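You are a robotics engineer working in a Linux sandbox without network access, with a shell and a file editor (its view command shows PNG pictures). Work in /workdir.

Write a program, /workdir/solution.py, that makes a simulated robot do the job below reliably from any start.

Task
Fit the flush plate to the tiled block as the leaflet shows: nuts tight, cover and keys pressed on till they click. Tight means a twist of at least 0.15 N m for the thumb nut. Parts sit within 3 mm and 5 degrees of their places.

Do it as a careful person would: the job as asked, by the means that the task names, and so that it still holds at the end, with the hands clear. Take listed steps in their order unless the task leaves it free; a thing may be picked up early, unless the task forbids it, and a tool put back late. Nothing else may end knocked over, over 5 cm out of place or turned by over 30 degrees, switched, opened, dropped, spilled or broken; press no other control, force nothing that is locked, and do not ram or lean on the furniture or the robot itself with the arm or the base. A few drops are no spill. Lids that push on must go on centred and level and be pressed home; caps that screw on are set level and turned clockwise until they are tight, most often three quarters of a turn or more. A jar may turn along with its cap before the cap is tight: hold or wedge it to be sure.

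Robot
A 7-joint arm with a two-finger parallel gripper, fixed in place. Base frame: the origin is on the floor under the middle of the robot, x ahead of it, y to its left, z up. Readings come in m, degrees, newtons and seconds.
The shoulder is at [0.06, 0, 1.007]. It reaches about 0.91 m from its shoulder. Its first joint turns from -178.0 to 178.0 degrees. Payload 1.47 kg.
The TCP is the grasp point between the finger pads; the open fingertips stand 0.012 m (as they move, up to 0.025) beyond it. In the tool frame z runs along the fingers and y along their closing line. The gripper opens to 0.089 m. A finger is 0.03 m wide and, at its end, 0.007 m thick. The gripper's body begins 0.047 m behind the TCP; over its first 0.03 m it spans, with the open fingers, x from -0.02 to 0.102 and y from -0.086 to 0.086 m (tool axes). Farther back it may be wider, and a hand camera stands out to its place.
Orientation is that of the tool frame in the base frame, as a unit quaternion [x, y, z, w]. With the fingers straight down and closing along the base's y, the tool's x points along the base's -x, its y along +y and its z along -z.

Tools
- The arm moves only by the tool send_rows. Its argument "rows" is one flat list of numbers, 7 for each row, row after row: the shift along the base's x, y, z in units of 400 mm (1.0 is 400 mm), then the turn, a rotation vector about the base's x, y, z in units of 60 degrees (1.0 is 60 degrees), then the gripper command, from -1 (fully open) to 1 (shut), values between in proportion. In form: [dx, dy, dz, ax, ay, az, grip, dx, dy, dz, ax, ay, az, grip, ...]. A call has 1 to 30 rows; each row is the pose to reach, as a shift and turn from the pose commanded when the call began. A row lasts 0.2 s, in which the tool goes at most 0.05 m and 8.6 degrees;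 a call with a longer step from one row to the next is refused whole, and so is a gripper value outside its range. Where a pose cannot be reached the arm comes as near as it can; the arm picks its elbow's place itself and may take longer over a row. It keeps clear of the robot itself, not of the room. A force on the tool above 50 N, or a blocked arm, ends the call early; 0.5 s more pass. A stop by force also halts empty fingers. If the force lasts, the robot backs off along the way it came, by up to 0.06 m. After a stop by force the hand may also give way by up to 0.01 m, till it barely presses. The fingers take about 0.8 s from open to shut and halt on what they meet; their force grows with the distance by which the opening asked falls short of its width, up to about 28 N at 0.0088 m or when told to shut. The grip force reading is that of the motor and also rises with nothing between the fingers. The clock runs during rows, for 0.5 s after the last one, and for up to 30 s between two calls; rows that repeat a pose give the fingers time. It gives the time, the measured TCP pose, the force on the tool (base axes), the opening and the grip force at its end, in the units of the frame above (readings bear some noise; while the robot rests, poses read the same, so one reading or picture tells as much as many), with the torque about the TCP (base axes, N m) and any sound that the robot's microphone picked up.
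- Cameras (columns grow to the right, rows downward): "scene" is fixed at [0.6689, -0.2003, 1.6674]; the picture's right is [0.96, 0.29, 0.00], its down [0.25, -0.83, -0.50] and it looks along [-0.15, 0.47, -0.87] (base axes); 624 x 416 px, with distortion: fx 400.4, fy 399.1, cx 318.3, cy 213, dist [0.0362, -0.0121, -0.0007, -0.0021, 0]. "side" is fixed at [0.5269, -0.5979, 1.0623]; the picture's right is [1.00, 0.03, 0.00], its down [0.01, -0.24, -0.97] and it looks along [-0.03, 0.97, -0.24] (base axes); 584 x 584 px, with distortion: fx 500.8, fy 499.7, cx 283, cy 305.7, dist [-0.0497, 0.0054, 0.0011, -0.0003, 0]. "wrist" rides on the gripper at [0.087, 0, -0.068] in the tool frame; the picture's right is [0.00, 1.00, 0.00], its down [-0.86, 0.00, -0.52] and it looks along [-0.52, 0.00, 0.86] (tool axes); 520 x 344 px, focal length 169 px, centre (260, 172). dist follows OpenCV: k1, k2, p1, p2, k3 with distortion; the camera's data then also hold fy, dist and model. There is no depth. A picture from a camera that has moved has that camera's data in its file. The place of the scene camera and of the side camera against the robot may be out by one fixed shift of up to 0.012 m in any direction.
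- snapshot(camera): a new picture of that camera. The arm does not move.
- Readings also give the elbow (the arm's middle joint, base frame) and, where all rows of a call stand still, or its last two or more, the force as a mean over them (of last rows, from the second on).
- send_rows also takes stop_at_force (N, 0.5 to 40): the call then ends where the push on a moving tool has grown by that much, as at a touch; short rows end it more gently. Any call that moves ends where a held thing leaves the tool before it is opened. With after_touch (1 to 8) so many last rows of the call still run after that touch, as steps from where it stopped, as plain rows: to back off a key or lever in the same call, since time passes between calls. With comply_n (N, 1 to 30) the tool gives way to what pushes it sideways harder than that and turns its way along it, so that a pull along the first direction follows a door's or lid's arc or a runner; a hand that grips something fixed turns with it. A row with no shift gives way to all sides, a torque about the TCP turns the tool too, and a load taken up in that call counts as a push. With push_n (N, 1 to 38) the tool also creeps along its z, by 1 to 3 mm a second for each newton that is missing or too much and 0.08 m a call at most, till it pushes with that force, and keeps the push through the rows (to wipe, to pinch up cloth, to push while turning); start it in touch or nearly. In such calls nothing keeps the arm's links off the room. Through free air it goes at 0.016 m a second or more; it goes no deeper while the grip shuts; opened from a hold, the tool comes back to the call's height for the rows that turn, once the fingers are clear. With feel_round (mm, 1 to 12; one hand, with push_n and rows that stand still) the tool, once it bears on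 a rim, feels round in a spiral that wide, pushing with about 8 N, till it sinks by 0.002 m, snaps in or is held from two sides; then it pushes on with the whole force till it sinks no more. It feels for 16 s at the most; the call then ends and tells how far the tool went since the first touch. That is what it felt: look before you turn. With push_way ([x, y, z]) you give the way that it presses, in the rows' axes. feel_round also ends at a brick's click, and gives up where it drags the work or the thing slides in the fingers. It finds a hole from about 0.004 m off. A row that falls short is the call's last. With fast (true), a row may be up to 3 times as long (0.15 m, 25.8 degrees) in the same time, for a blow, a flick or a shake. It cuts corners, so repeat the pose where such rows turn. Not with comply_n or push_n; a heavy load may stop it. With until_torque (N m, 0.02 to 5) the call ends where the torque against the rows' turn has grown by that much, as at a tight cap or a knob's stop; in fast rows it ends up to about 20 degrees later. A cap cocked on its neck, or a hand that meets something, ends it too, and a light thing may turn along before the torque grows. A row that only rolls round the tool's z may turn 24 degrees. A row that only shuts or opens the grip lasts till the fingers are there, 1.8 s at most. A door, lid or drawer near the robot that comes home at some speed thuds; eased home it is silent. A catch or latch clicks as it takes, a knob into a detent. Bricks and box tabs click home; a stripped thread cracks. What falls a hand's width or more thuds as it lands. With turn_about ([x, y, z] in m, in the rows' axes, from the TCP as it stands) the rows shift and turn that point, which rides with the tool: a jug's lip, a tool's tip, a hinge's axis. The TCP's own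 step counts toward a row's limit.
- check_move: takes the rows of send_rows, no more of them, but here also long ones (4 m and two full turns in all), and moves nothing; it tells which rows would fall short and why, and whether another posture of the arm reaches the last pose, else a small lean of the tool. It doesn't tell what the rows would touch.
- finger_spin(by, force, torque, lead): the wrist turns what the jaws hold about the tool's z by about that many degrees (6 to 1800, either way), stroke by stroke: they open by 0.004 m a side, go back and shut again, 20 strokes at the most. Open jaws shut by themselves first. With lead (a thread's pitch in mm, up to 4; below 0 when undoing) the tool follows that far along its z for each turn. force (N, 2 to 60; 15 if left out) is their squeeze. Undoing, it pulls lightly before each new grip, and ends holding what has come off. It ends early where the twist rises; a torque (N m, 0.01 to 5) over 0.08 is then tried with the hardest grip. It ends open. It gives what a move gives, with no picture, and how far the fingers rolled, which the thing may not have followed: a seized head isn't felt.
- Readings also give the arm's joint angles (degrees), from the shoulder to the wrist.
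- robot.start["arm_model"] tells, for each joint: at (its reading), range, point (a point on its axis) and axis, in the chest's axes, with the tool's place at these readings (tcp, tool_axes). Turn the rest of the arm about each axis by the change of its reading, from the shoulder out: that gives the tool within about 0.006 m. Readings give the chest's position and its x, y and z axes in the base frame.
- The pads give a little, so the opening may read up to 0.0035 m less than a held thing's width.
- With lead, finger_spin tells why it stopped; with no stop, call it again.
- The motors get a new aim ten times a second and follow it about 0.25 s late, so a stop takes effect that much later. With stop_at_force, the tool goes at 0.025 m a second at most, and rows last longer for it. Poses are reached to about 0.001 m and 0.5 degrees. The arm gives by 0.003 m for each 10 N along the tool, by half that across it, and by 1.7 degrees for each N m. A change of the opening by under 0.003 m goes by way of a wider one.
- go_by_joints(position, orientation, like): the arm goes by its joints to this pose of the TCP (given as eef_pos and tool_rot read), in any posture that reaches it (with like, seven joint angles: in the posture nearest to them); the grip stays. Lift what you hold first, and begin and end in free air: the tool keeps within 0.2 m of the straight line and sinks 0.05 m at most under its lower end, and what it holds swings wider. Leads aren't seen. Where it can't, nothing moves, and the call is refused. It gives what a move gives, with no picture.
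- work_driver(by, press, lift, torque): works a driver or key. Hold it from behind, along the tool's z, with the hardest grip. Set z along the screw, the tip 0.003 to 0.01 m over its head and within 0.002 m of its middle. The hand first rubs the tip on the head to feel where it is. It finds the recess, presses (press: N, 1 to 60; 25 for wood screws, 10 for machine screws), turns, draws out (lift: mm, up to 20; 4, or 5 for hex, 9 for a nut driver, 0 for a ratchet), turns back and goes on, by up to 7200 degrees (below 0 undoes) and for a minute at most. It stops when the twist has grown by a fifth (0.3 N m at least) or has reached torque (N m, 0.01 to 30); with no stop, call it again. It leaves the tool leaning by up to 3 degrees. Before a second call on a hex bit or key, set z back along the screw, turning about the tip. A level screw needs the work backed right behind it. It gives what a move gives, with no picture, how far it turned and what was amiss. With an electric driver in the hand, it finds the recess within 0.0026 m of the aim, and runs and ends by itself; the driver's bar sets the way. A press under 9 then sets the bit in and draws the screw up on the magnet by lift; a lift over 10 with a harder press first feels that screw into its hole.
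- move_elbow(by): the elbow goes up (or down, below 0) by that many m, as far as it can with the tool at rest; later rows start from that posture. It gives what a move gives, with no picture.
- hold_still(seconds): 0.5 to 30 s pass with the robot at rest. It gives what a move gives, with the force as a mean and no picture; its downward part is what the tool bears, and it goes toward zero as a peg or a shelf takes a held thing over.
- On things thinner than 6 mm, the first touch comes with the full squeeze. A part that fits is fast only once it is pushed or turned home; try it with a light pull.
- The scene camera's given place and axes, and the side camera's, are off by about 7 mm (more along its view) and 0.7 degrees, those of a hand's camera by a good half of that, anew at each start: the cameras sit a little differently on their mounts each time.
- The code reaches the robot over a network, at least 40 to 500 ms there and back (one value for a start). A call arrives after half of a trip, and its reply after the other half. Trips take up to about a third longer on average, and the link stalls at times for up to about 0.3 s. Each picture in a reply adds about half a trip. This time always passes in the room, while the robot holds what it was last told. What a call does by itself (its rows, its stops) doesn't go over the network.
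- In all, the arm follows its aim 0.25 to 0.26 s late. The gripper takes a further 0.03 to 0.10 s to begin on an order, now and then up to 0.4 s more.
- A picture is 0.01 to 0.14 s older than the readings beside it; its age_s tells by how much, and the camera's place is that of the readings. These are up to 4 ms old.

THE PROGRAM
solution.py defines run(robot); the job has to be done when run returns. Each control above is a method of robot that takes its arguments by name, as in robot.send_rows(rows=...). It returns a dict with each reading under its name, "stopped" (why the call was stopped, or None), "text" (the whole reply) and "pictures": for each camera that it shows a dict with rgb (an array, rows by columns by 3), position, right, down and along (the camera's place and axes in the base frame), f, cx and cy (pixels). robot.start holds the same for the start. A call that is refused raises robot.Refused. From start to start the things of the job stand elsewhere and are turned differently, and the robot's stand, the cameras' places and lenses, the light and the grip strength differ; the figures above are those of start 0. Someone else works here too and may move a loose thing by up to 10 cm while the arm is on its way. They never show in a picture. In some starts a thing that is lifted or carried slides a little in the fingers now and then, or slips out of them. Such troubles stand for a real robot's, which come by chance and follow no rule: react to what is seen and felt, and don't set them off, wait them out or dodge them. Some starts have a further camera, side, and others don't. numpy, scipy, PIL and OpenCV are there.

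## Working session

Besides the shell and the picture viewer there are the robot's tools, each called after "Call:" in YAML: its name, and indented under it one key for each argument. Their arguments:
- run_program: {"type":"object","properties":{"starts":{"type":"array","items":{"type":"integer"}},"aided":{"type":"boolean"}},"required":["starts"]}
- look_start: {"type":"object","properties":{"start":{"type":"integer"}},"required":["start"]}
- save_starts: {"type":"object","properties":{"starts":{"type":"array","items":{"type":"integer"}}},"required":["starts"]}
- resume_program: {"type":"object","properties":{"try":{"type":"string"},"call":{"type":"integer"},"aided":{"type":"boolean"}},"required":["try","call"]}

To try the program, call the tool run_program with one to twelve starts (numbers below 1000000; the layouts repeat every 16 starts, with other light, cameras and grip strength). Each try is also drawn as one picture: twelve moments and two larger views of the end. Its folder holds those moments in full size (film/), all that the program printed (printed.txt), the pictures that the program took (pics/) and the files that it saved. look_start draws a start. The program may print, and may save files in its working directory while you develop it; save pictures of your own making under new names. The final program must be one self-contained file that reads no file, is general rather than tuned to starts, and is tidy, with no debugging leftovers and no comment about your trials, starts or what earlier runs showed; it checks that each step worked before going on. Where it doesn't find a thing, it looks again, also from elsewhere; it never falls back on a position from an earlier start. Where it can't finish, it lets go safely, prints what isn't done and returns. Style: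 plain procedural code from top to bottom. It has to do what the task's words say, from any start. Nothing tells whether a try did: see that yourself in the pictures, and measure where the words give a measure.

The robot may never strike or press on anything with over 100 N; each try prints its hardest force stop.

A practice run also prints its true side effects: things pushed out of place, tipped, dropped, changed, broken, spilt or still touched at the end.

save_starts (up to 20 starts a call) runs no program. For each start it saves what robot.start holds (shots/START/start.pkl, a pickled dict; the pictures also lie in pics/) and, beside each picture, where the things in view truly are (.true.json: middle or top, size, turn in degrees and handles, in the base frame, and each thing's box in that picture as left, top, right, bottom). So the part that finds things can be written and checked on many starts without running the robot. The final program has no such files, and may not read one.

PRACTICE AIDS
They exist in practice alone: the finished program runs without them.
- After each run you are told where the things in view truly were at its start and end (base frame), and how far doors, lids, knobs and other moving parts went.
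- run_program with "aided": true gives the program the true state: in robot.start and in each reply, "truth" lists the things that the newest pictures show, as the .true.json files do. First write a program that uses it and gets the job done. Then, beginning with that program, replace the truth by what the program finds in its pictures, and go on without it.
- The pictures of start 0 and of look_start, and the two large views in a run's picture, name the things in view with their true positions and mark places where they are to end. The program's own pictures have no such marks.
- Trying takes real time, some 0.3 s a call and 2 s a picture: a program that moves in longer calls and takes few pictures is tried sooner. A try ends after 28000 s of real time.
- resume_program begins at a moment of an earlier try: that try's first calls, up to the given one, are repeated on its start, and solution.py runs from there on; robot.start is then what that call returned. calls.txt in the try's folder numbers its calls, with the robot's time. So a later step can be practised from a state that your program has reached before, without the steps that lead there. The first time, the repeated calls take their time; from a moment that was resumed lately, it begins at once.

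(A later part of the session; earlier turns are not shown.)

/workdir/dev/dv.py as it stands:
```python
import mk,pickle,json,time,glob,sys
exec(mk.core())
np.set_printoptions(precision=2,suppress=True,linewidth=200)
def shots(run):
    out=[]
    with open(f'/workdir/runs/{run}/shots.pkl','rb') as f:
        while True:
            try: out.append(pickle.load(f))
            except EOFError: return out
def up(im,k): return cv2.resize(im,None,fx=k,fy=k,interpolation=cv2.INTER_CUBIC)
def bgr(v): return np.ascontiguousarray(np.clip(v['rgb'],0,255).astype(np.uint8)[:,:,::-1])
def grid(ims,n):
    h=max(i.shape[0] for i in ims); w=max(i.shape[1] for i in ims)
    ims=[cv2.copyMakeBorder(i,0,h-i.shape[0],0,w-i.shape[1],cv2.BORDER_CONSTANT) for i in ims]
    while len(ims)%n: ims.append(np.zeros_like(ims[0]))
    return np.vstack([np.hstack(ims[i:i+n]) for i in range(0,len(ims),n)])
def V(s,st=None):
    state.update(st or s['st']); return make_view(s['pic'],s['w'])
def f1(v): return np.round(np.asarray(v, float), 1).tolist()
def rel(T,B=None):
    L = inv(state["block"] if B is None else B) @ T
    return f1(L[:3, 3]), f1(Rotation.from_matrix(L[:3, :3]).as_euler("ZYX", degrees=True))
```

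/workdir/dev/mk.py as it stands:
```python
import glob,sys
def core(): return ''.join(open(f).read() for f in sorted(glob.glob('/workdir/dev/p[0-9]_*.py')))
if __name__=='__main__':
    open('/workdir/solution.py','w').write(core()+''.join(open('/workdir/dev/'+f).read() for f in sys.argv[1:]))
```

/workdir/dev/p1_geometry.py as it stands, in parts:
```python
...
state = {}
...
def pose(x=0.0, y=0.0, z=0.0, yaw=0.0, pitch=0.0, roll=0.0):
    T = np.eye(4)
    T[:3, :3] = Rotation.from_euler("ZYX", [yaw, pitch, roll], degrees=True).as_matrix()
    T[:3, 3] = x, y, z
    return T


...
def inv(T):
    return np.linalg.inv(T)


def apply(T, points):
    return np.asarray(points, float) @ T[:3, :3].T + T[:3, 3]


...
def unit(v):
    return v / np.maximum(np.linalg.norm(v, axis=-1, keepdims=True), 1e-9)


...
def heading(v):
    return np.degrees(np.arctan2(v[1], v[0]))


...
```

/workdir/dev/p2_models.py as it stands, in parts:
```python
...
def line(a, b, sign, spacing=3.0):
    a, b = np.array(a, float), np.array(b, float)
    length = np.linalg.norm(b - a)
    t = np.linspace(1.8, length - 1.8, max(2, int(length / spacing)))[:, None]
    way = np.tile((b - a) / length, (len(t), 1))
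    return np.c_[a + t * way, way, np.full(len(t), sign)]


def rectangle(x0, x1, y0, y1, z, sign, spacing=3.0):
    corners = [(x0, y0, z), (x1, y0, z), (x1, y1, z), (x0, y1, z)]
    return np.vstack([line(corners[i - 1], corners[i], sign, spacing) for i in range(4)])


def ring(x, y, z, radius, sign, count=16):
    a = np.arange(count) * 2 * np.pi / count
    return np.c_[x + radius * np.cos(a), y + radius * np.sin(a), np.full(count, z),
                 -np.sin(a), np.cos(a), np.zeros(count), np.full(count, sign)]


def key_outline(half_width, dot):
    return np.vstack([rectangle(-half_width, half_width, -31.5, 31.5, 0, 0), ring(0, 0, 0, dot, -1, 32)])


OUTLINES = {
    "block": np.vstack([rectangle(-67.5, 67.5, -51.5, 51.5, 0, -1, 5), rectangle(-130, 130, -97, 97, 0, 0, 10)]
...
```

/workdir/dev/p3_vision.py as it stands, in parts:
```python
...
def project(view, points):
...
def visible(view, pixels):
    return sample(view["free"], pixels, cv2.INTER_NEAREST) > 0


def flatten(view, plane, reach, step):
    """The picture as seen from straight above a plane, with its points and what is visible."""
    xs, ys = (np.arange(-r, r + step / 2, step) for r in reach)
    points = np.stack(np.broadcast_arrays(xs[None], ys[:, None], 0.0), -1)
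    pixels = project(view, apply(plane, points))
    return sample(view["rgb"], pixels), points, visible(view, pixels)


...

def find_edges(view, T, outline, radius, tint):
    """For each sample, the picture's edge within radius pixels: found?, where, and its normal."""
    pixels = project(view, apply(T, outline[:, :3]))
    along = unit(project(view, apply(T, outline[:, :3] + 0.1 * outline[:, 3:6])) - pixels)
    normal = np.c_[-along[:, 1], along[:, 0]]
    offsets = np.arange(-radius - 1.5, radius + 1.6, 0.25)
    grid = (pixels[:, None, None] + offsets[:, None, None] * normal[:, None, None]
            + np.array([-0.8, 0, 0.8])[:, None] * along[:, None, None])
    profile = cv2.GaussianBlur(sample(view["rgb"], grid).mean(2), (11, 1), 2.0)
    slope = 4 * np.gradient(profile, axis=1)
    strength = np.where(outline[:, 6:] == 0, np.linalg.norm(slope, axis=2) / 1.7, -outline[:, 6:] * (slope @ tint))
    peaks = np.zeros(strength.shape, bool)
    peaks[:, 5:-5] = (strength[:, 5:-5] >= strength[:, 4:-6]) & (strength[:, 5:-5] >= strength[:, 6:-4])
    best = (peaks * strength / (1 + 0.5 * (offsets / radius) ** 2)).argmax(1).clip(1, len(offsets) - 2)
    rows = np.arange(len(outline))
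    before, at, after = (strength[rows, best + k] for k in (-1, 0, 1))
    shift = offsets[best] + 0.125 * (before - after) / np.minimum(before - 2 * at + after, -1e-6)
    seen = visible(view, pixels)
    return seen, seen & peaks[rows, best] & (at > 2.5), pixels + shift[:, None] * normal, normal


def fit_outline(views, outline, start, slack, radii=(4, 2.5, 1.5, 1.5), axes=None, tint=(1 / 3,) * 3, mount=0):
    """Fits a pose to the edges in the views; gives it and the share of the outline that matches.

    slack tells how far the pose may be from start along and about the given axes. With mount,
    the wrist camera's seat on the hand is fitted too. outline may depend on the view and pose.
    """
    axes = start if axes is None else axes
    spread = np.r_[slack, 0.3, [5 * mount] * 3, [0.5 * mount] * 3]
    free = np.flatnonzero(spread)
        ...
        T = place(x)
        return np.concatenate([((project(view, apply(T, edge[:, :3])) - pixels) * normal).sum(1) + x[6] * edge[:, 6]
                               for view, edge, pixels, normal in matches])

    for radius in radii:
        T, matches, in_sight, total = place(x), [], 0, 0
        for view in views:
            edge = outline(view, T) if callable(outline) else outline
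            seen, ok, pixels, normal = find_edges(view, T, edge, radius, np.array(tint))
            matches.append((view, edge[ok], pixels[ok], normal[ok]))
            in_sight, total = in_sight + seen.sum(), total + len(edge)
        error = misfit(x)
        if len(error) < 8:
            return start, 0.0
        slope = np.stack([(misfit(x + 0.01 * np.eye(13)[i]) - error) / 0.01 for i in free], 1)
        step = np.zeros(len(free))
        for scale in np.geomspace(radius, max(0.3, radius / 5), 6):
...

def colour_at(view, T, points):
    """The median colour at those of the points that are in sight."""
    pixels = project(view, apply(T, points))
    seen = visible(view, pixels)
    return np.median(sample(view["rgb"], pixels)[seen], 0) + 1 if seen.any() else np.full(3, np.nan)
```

```bash
cd /workdir/dev; cat > t3.py <<'EOF'
from dv import *
ims=[]
for r in ('009_start24','009_start27','009_start29'):
    S=[s for s in shots(r) if s['tag']=='survey']
    ims+= [bgr(V(s)) for s in S]
cv2.imwrite('/tmp/a.png',grid(ims,4))
EOF
python3 t3.py
```

```text
(no output)
```

View /tmp/a.png

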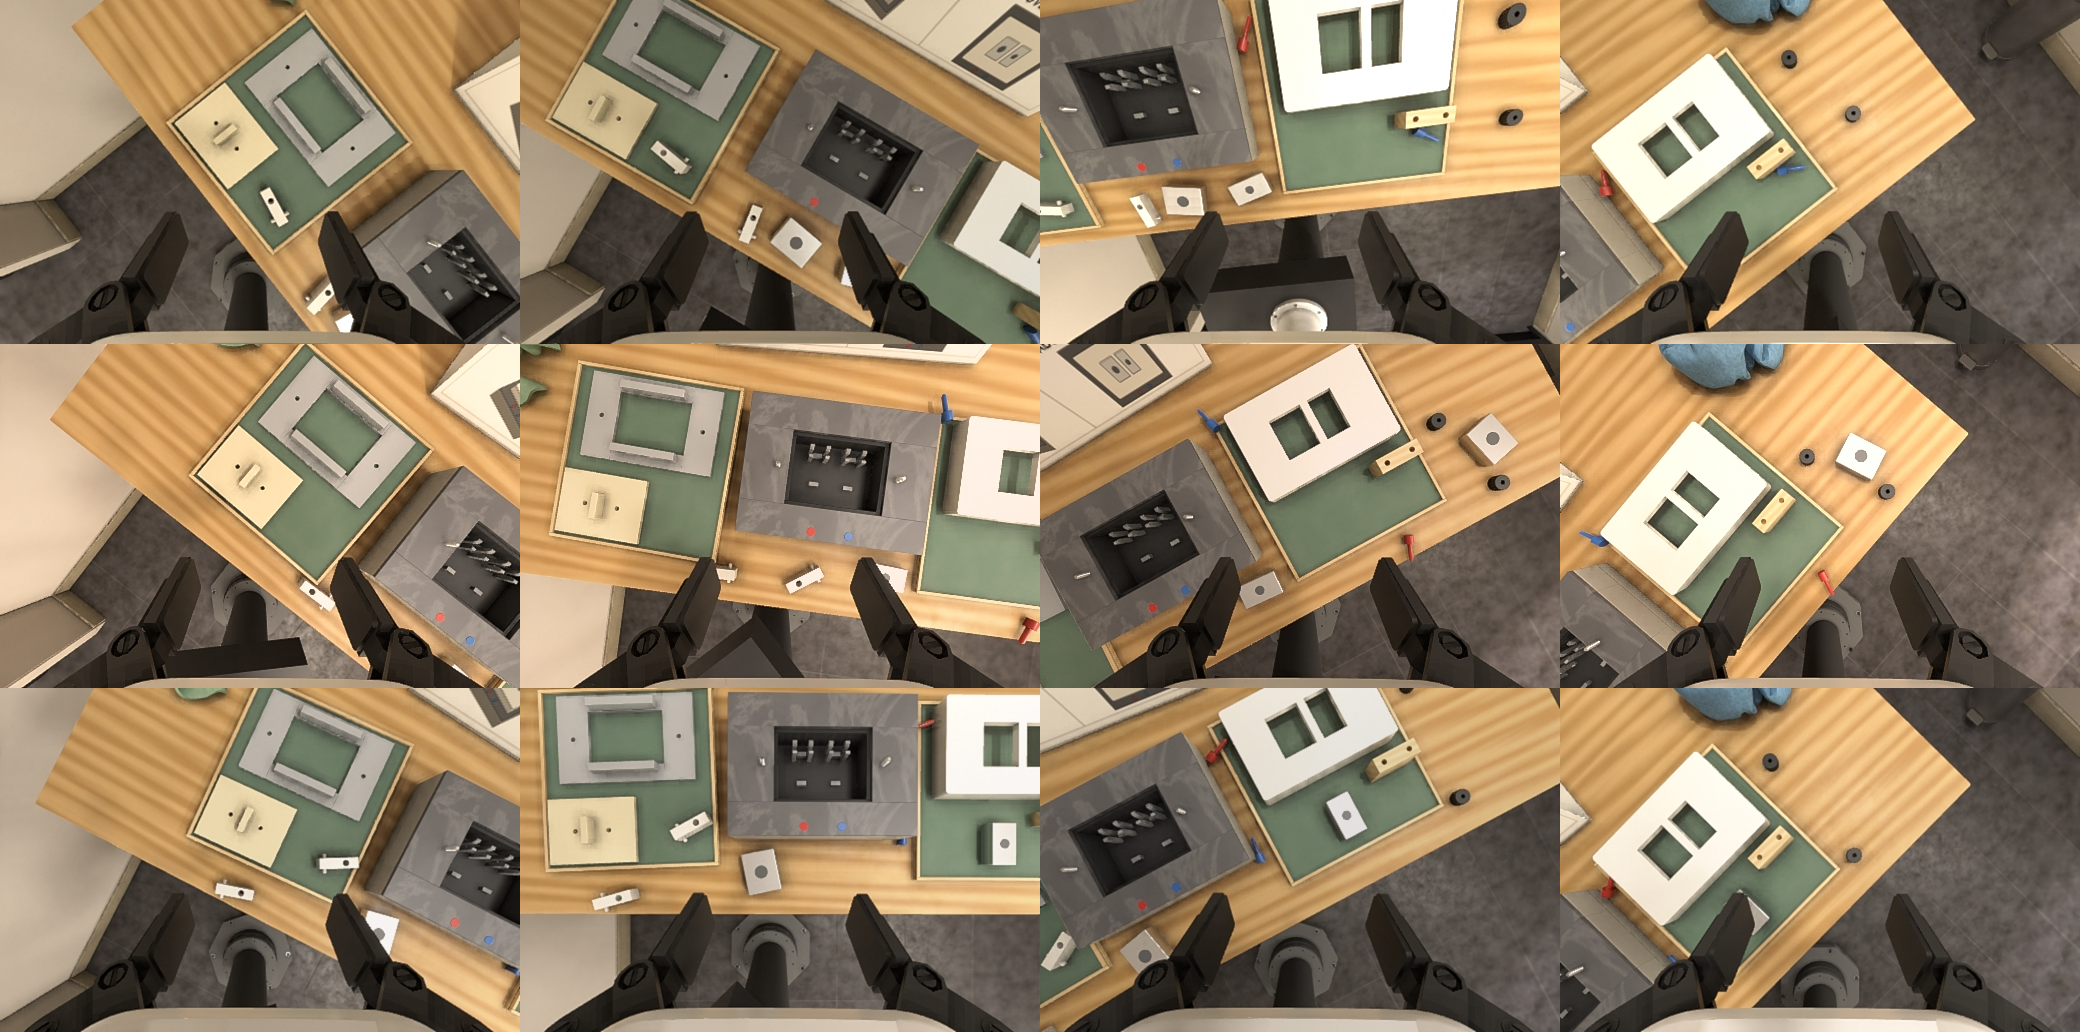

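```bash
cd /workdir/dev; cat fitdev.py | head -60; cat v.py; python3 - <<'EOF'
from dv import *
S=shots('009_start24')
for t in S[-1]['truth']: print(t)
EOF
```

```text
# measuring tool: parametric edge models, fitted over several views
from v import *
from scipy.spatial.transform import Rotation as Rot
from scipy.optimize import least_squares
from scipy.ndimage import map_coordinates, gaussian_filter1d
np.set_printoptions(precision=2,suppress=True,linewidth=200)
MR=np.array([[0,-0.8559,-0.5171],[1,0,0],[0,-0.5171,0.8559]]); MP=np.array([0.0866,0,-0.0678])
def Rz(a): return Rot.from_euler('z',a,degrees=True).as_matrix()
def toolpose(pic):
    Rc=np.stack([pic['right'],pic['down'],pic['along']],1); Rt=Rc@MR.T
    return pic['position']-Rt@MP,Rt
def campose(pic,h):
    p,Rt=toolpose(pic)
    return p+Rt@(MP+h[:3]/1000), Rt@Rot.from_rotvec(h[3:6],degrees=True).as_matrix()@MR
def cal(pic,h):
    c,R=campose(pic,np.array(h,float)); q=dict(pic); q.update(position=c,right=R[:,0],down=R[:,1],along=R[:,2],cx=pic['cx']-.5,cy=pic['cy']-.5); return q
def tip(w): return 0.012+np.sqrt(0.055**2-(w/2-0.009)**2)-0.04204
def mask(s):
    m=np.zeros((344,520),np.uint8); w=s['w']; t=tip(w)
    pic=dict(position=MP,right=MR[:,0],down=MR[:,1],along=MR[:,2],f=169.4,cx=260,cy=172)
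    for sg in(1,-1):
        for prof in (((0,0),(.008,0),(0,.04),(.014,.04)),((0,.04),(.02,.04),(.036,.06),(0,.06))):
            P=[(x,sg*(w/2+y),t-z) for x in(-.016,.016) for y,z in prof]
            cv2.fillConvexPoly(m,cv2.convexHull(proj(pic,P).round().astype(np.int32)),1)
    m[305:]=1
    return cv2.dilate(m,np.ones((19,19),np.uint8))
def line(a,b,pol,n=12,trim=0.08):
    a=np.array(a,float);b=np.array(b,float); t=np.linspace(trim,1-trim,n)[:,None]
    T=(b-a)/np.linalg.norm(b-a)
    return np.c_[a+t*(b-a),np.tile(T,(n,1)),np.full(n,pol)]
def rectangle(x0,x1,y0,y1,z,pol,n=12):
    c=[(x0,y0,z),(x1,y0,z),(x1,y1,z),(x0,y1,z)]
    return np.vstack([line(c[i],c[(i+1)%4],pol,n) for i in range(4)])
def ring(x,y,z,r,pol,n=16):
    a=np.arange(n)*2*np.pi/n
    return np.c_[x+r*np.cos(a),y+r*np.sin(a),np.full(n,z),-np.sin(a),np.cos(a),np.zeros(n),np.full(n,pol)]
# pol +1: inside (left of tangent seen from above) brighter, -1 darker, 0 any colour step
def fit(shots,model,par,free,h,freeh=False,radii=(8,5,3,2,1.5,1.5),draw=None):
    par=dict(par); h=np.array(h,float)
    ims=[cv2.GaussianBlur(s['pic']['rgb'].astype(np.float32),(0,0),0.5) for s in shots]; ms=[mask(s) for s in shots]
    def unpack(x):
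        p=dict(par); p.update(zip(free,x)); return p,(x[len(free):] if freeh else h)
    def world(p):
        E=model(p); R=Rz(p['yaw']); return (E[:,:3]@R.T+[p['X'],p['Y'],p.get('Z',0)])/1000,E[:,3:6]@R.T,E[:,6]
    x=np.r_[[par[k] for k in free],h if freeh else []]
    for rad in radii:
        p,hh=unpack(x); P,T,pol=world(p); obs=[]
        for s,im,m in zip(shots,ims,ms):
            c=cal(s['pic'],hh); uv=proj(c,P); t=proj(c,P+1e-4*T)-uv; t/=np.linalg.norm(t,axis=1)[:,None]; n=np.c_[-t[:,1],t[:,0]]
            ok=(uv[:,0]>4)&(uv[:,0]<515)&(uv[:,1]>4)&(uv[:,1]<339)&((P-c['position'])@c['along']>0.02)
            ok[ok]=m[uv[ok,1].astype(int),uv[ok,0].astype(int)]==0
            k=np.arange(-rad-1,rad+1.01,0.25)
            Q=uv[:,None,None]+k[None,:,None,None]*n[:,None,None]+np.array([-1,0,1.])[None,None,:,None]*t[:,None,None]
            pr=np.stack([map_coordinates(im[...,ch],[Q[...,1],Q[...,0]],order=3,mode='nearest').mean(2) for ch in range(3)],-1)
            g=gaussian_filter1d(pr,1.5,axis=1,order=1)*4
            G=np.where(pol[:,None]==0,np.linalg.norm(g,axis=2)/1.7,-pol[:,None]*g.mean(2))
            i=G[:,4:-4].argmax(1)+4; r=np.arange(len(i)); a,b,c_=G[r,i-1],G[r,i],G[r,i+1]
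            ok&=(b>3)&(b>=a)&(b>=c_)
            d=k[i]+0.25*0.5*(a-c_)/np.minimum(a-2*b+c_,-1e-6)
            obs.append((ok,uv+d[:,None]*n,n))
import pickle,cv2,numpy as np,sys
def load(run): return pickle.load(open(f'/workdir/runs/{run}/shots.pkl','rb'))
def bgr(s): return np.ascontiguousarray(s['pic']['rgb'][:,:,::-1])
def up(im,k): return cv2.resize(im,None,fx=k,fy=k,interpolation=cv2.INTER_CUBIC)
def grid(ims,n):
    h=max(i.shape[0] for i in ims); w=max(i.shape[1] for i in ims)
    ims=[cv2.copyMakeBorder(i,0,h-i.shape[0],0,w-i.shape[1],cv2.BORDER_CONSTANT) for i in ims]
    while len(ims)%n: ims.append(np.zeros_like(ims[0]))
    return np.vstack([np.hstack(ims[i:i+n]) for i in range(0,len(ims),n)])
def proj(pic,P):
    d=np.asarray(P,float)-pic['position']; z=d@pic['along']
    x=d@pic['right']/z; y=d@pic['down']/z
    if 'dist' in pic:
        k1,k2,p1,p2,k3=pic['dist']; r2=x*x+y*y; g=1+k1*r2+k2*r2*r2+k3*r2**3
        x,y=x*g+2*p1*x*y+p2*(r2+2*x*x), y*g+p1*(r2+2*y*y)+2*p2*x*y
    return np.stack([pic['cx']+pic['f']*x,pic['cy']+pic.get('fy',pic['f'])*y],-1)
def rect(pic,O,ex,ey,xr,yr,res):
    xs=np.arange(xr[0],xr[1],res); ys=np.arange(yr[1],yr[0],-res)
    P=np.asarray(O)+xs[None,:,None]*np.asarray(ex)+ys[:,None,None]*np.asarray(ey)
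    uv=proj(pic,P).astype(np.float32)
    return cv2.remap(np.ascontiguousarray(pic['rgb'][:,:,::-1]),uv[...,0],uv[...,1],cv2.INTER_CUBIC)
{'name': 'rocker', 'centre': [0.373, 0.231, 0.748], 'size': [0.03, 0.059, 0.016], 'yaw': 99.0, 'tilt': 0, 'foot_top_z': [0.74, 0.756]}
{'name': 'push rod', 'centre': [0.608, -0.001, 0.747], 'size': [0.014, 0.014, 0.042], 'yaw': 66.0, 'tilt': 91, 'foot_top_z': [0.739, 0.755]}
{'name': 'rocker', 'centre': [0.401, 0.39, 0.754], 'size': [0.03, 0.059, 0.016], 'yaw': 170.0, 'tilt': 0, 'foot_top_z': [0.746, 0.762]}
{'name': 'push rod', 'centre': [0.442, -0.248, 0.753], 'size': [0.014, 0.014, 0.042], 'yaw': 151.0, 'tilt': 91, 'foot_top_z': [0.745, 0.761]}
{'name': 'guide plate', 'centre': [0.41, 0.522, 0.754], 'size': [0.134, 0.102, 0.016], 'yaw': -89.0, 'tilt': 0, 'foot_top_z': [0.746, 0.762]}
{'name': 'mounting frame', 'centre': [0.554, 0.465, 0.753], 'size': [0.211, 0.136, 0.015], 'yaw': -89.0, 'tilt': 0, 'foot_top_z': [0.746, 0.761]}
{'name': 'thumb nut', 'centre': [0.582, -0.353, 0.745], 'size': [0.024, 0.024, 0.011], 'yaw': -10.0, 'tilt': 0, 'foot_top_z': [0.74, 0.751]}
{'name': 'thumb nut', 'centre': [0.451, -0.378, 0.745], 'size': [0.024, 0.024, 0.011], 'yaw': 65.0, 'tilt': 0, 'foot_top_z': [0.74, 0.751]}
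{'name': 'cover plate', 'centre': [0.575, -0.151, 0.758], 'size': [0.22, 0.145, 0.024], 'yaw': -90.0, 'tilt': 0, 'foot_top_z': [0.746, 0.77]}
{'name': 'large flush key', 'centre': [0.384, 0.155, 0.748], 'size': [0.051, 0.064, 0.016], 'yaw': 170.0, 'tilt': 0, 'foot_top_z': [0.74, 0.756]}
{'name': 'small flush key', 'centre': [0.39, 0.038, 0.748], 'size': [0.037, 0.064, 0.016], 'yaw': -164.0, 'tilt': 0, 'foot_top_z': [0.74, 0.756]}
{'name': 'rocker board', 'centre': [0.492, 0.465, 0.744], 'size': [0.27, 0.285, 0.009], 'yaw': -89.0, 'tilt': 0, 'foot_top_z': [0.74, 0.749]}
{'name': 'fingertip towel', 'centre': [0.68, 0.711, 0.763], 'corners': [[0.608, 0.637, 0.75], [0.718, 0.618, 0.747], [0.747, 0.796, 0.748], [0.622, 0.757, 0.747]], 'top_z': 0.796, 'own_corners': [[0.736, 0.695, 0.743], [0.692, 0.608, 0.743], [0.627, 0.622, 0.743], [0.758, 0.745, 0.743]], 'lies_open': 0.27}
{'name': 'tiled block', 'centre': [0.54, 0.145, 0.769], 'size': [0.26, 0.194, 0.059], 'yaw': -90.0, 'tilt': 0, 'foot_top_z': [0.74, 0.799]}
```

```bash
cd /workdir/dev; cat >> dv.py <<'EOF'
NAMES={'rocker':'rocker','push rod':'rod','guide plate':'guide plate','mounting frame':'frame','thumb nut':'nut','cover plate':'cover','large flush key':'large key','small flush key':'small key','rocker board':'board','key board':'board'}
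def truths(S):
    T={}
    for s in S:
        for t in s['truth'] or []:
            if t['name'] in NAMES: T[t['name'],tuple(t['centre'])]=t
    return list(T.values())
def tpose(t):
    c=np.array(t['centre'])*1000
    if t['name']=='push rod': return pose(*c,t['yaw'],0,-(t['tilt']-90))@pose(0,-14,0)
    k=NAMES[t['name']]; foot=t['foot_top_z'][0]*1000
    z={'guide plate':foot+4.7,'frame':foot+4,'board':749}.get(k,t['foot_top_z'][1]*1000)
    return pose(c[0],c[1],z,t['yaw'])
def draw(im,v,T,E,k=1,col=(0,0,255)):
    for p in project(v,apply(T,E[:,:3])): cv2.circle(im,tuple(((p+.5)*k).round().astype(int).tolist()),1 if k>1 else 0,col,-1)
EOF
cat > t4.py <<'EOF'
from dv import *
ims=[]
for r in ('009_start24','009_start27','009_start21'):
    S=shots(r); kb=[tpose(t) for t in truths(S) if t['name']=='key board'][0]
    H=kb@pose(85,-50,27)
    Vs=sorted([V(s) for s in S if s['tag']],key=lambda v:np.linalg.norm(v['camera'][:3,3]-H[:3,3]))[:3]
    for v in Vs:
        f,P,seen=flatten(v,H,(70,50),0.25); im=np.ascontiguousarray(np.clip(f,0,255).astype(np.uint8)[::-1,:,::-1])
        for x in range(-60,61,10): cv2.line(im,(280+4*x,0),(280+4*x,8 if x else 20),(0,0,255)); 
        for y in range(-40,41,10): cv2.line(im,(0,200-4*y),(8 if y else 20,200-4*y),(0,0,255))
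        ims.append(im)
cv2.imwrite('/tmp/a.png',grid(ims,3))
EOF
python3 t4.py
```

```text
(no output)
```

View /tmp/a.png

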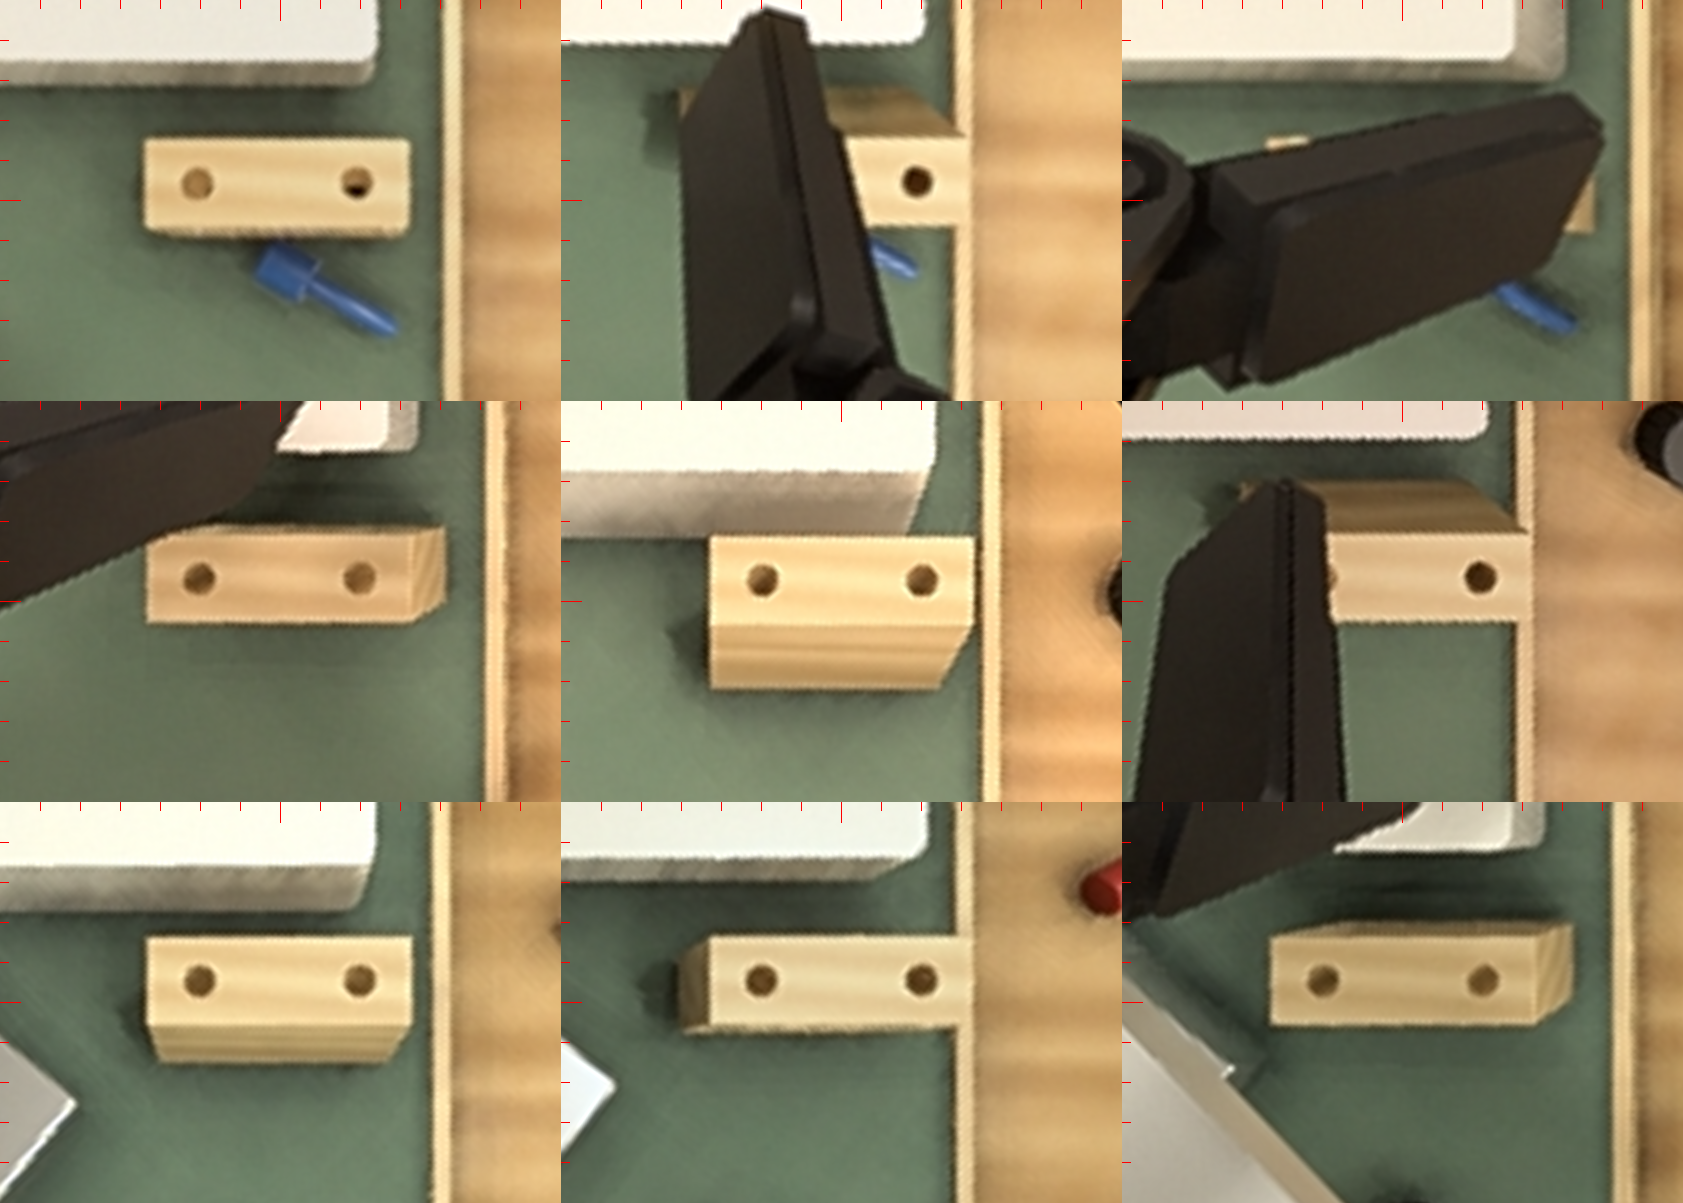

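```bash
cd /workdir/dev; python3 - <<'EOF'
s=open('p2_models.py').read()
i=s.index('OUTLINES = {')
s=s[:i]+'''def cylinder(axis, *sections):
    """Points round a body of revolution; each section is a place on the axis and a radius."""
    circles = [ring(0, 0, place, radius, 0, 24)[:, :3] for place, radius in sections]
    return np.roll(np.vstack(circles), axis + 1, axis=1)


ROD = [cylinder(1, (-7, 7), (7, 7)), cylinder(1, (7, 3), (31, 3), (35, 1.8))]
NUT = [cylinder(2, (-11, 12), (0, 12))]
OUTLINES = {
    "block": np.vstack([rectangle(-67.5, 67.5, -51.5, 51.5, 0, -1, 5), rectangle(-130, 130, -97, 97, 0, 0, 10)]
                       + [ring(x, -85, 0, 5.9, 0) for x in (-26, 26)]
                       + [rectangle(x - 7, x + 7, -17, -11, -26, 1, 2) for x in (-26, 26)]),
    "rocker": np.vstack([rectangle(-8, 8, -29.5, 29.5, 0, 1, 2.5), ring(0, -10.5, 0, 5, -1, 24)]),
    "guide plate": np.vstack([rectangle(-67, 67, -51, 51, 0, 1, 5)] + [ring(x, 0, 0, 3.5, -1) for x in (-26, 26)]),
    "frame": np.vstack([rectangle(-105.6, 105.6, -68, 68, 0, 0, 7), line((58, 36, 0), (58, -36, 0), 0, 5),
                        line((-58, -36, 0), (-58, 36, 0), 0, 5)] + [ring(x, 0, 0, 3.5, -1) for x in (-82, 82)]),
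    "nut": np.vstack([ring(0, 0, 0, 12, 0, 32), ring(0, 0, 0, 3.2, -1)]),
    "red rod": np.vstack([rectangle(-7, 7, -7, 7, 0, 1, 2), rectangle(-3, 3, 7, 35, 0, 1, 2)]),
    "cover": np.vstack([rectangle(-110.2, 110.2, -72.5, 72.5, 0, 1, 8), rectangle(-55.3, -2.7, -32.6, 32.6, 0, -1, 5),
                        rectangle(8.9, 47.5, -32.6, 32.6, 0, -1, 5)]),
    "large key": key_outline(24.9, 10.1),
    "small key": key_outline(17.9, 7.25),
    "board": rectangle(-131, 131, -138.5, 138.5, 0, -1, 8),
    "holder": np.vstack([rectangle(-33, 33, -11, 11, 0, 0)] + [ring(x, 0, 0, 4, -1) for x in (-20, 20)]),
}
OUTLINES["blue rod"] = OUTLINES["red rod"]

# How high a thing's origin is over what it lies on, and after which turn it looks the same.
HEIGHTS = {"rocker": 16, "guide plate": 4.8, "frame": 4, "nut": 11, "red rod": 7, "blue rod": 7, "cover": 23.8,
           "large key": 16, "small key": 16, "board": 9, "holder": 30}
SYMMETRY = {"rocker": 360, "guide plate": 180, "frame": 180, "nut": 1, "red rod": 360, "blue rod": 360, "cover": 360,
            "large key": 180, "small key": 180, "board": 180, "holder": 180}
TABLE_HEIGHT = 740.0
BLOCK_HEIGHT = 46.0
BOARD_HEIGHT = 5.8


'''
open('p2_models.py','w').write(s)

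s=open('p3_vision.py').read()
s=s.replace('def find_edges(view, T, outline, radius, tint):','def find_edges(view, T, outline, radius):')
s=s.replace('-outline[:, 6:] * (slope @ tint))','-outline[:, 6:] * slope.mean(2))')
s=s.replace('axes=None, tint=(1 / 3,) * 3, mount=0','axes=None, mount=0').replace('radius, np.array(tint))','radius)')
s=s.replace('''def colour_at(view''','''def silhouette(view, T, solids, sign):
    """The outline of convex solids as this view shows them."""
    hulls, samples = [], []
    for points in solids:
        pixels = project(view, apply(T, points)).astype(np.float32)
        order = cv2.convexHull(pixels, clockwise=True, returnPoints=False).ravel()
        hulls.append(pixels[order])
        for a, b in zip(points[order], np.roll(points[order], -1, 0)):
            count = max(1, int(np.linalg.norm(b - a) / 2))
            samples += [(*(a + (b - a) * (k + 0.5) / count), *unit(b - a), sign, len(hulls)) for k in range(count)]
    samples = np.array(samples)
    bare = [all(cv2.pointPolygonTest(hull, tuple(pixel), True) < -0.5 for i, hull in enumerate(hulls, 1) if i != own)
            for pixel, own in zip(project(view, apply(T, samples[:, :3])).tolist(), samples[:, 7])]
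    return samples[bare, :7]


def tinted(view, kind):
    """For a rod, the view with only the rod's own colour left bright."""
    if not kind.endswith("rod"):
        return view
    red, green, blue = np.moveaxis(view["rgb"] * (state["grey"].mean() / state["grey"]).astype(np.float32), 2, 0)
    tint = red - 1.35 * green if kind == "red rod" else blue - 0.6 * (red + green)
    return dict(view, rgb=np.dstack([np.clip(2 * tint, 0, 70)] * 3))


def fit_thing(views, kind, start, slack, radii=(4, 2.5, 1.5, 1.5), axes=None):
    def rod(view, T):
        return silhouette(view, T, ROD, 1)

    def nut(view, T):
        return np.vstack([silhouette(view, T, NUT, -1), ring(0, 0, 0, 3.2, 0)])

    outline = rod if kind.endswith("rod") else nut if kind == "nut" else OUTLINES[kind]
    return fit_outline([tinted(view, kind) for view in views], outline, start, slack, radii, axes)


def colour_at(view''')
open('p3_vision.py','w').write(s)
EOF
cat > t5.py <<'EOF'
from dv import *
import collections
RUNS=[os.path.basename(p) for p in sorted(glob.glob('/workdir/runs/009*')+glob.glob('/workdir/runs/008*'))] if 0 else ['009_start%d'%i for i in (17,20,21,22,24,25,27,28,29,30,31)]
R=collections.defaultdict(list); ims=[]
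for r in RUNS:
    S=[s for s in shots(r) if s['tag']]; Vs=[V(s) for s in S]
    for t in truths(S):
        T=tpose(t); k=NAMES[t['name']]
        for s,v in zip(S,Vs):
            E=OUTLINES[k if k!='rod' else 'red rod']; px=project(v,apply(T,E[:,:3])); d=np.linalg.norm(v['camera'][:3,3]-T[:3,3])
            if visible(v,px).mean()<0.9 or d>360: continue
            kk=k
            if k=='rod':
                c=colour_at(v,T,[(0,0,0)]); kk='red rod' if c[0]>c[2] else 'blue rod'
            F,q=fit_thing([v],kk,T,(4,4,0,0,0,0 if k=='nut' else 8))
            L=inv(T)@F; dxy=F[:2,3]-T[:2,3]
            R[kk].append((q,*dxy,heading(L[:,0]),d))
            if k in('rod','nut') and len(ims)<96 and np.random.rand()<0.5:
                p=project(v,F[:3,3]).round().astype(int); im=up(bgr(v if k=='nut' or len(ims)%2 else tinted(v,kk)),4)
                draw(im,v,F,silhouette(v,F,ROD if k=='rod' else NUT,1),4,(0,255,0))
                im=cv2.getRectSubPix(im,(200,200),(float(p[0]*4),float(p[1]*4))); cv2.putText(im,'%.2f'%q,(2,15),0,.5,(0,255,255)); ims.append(im)
for k,a in R.items():
    a=np.array(a); print(k,len(a),'q',np.percentile(a[:,0],[0,5,25,50]),'rms',np.sqrt((a[:,1:4]**2).mean(0)),'max',abs(a[:,1:4]).max(0))
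cv2.imwrite('/tmp/a.png',grid(ims[:60],10))
EOF
time python3 t5.py
```

```text
rocker 63 q [0.8  0.94 0.98 1.  ] rms [0.45 0.51 0.35] max [1.23 1.19 0.78]
red rod 59 q [0.   0.15 0.43 0.81] rms [1.01 1.69 6.27] max [ 2.87  5.44 23.76]
blue rod 47 q [0.27 0.29 0.65 0.74] rms [1.21 0.99 2.7 ] max [2.78 2.38 7.35]
guide plate 34 q [0.91 0.95 0.98 1.  ] rms [0.41 0.48 0.36] max [0.94 1.15 0.6 ]
frame 33 q [0.9  0.93 0.98 0.99] rms [0.57 0.5  0.35] max [1.24 1.37 0.61]
nut 107 q [0.68 0.79 0.86 0.95] rms [0.34 0.68 0.  ] max [0.86 1.69 0.  ]
cover 31 q [0.8  0.82 0.86 0.89] rms [0.48 0.46 0.11] max [0.93 1.07 0.36]
large key 33 q [0.85 0.89 1.   1.  ] rms [0.48 0.55 0.37] max [1.22 1.35 0.91]
small key 44 q [0.78 0.89 1.   1.  ] rms [0.49 0.47 0.29] max [1.32 1.1  0.72]
board 16 q [0.72 0.75 0.95 0.99] rms [0.46 0.57 0.33] max [1.07 1.39 0.6 ]
real	0m4.411s
user	0m4.704s
sys	0m0.097s
```

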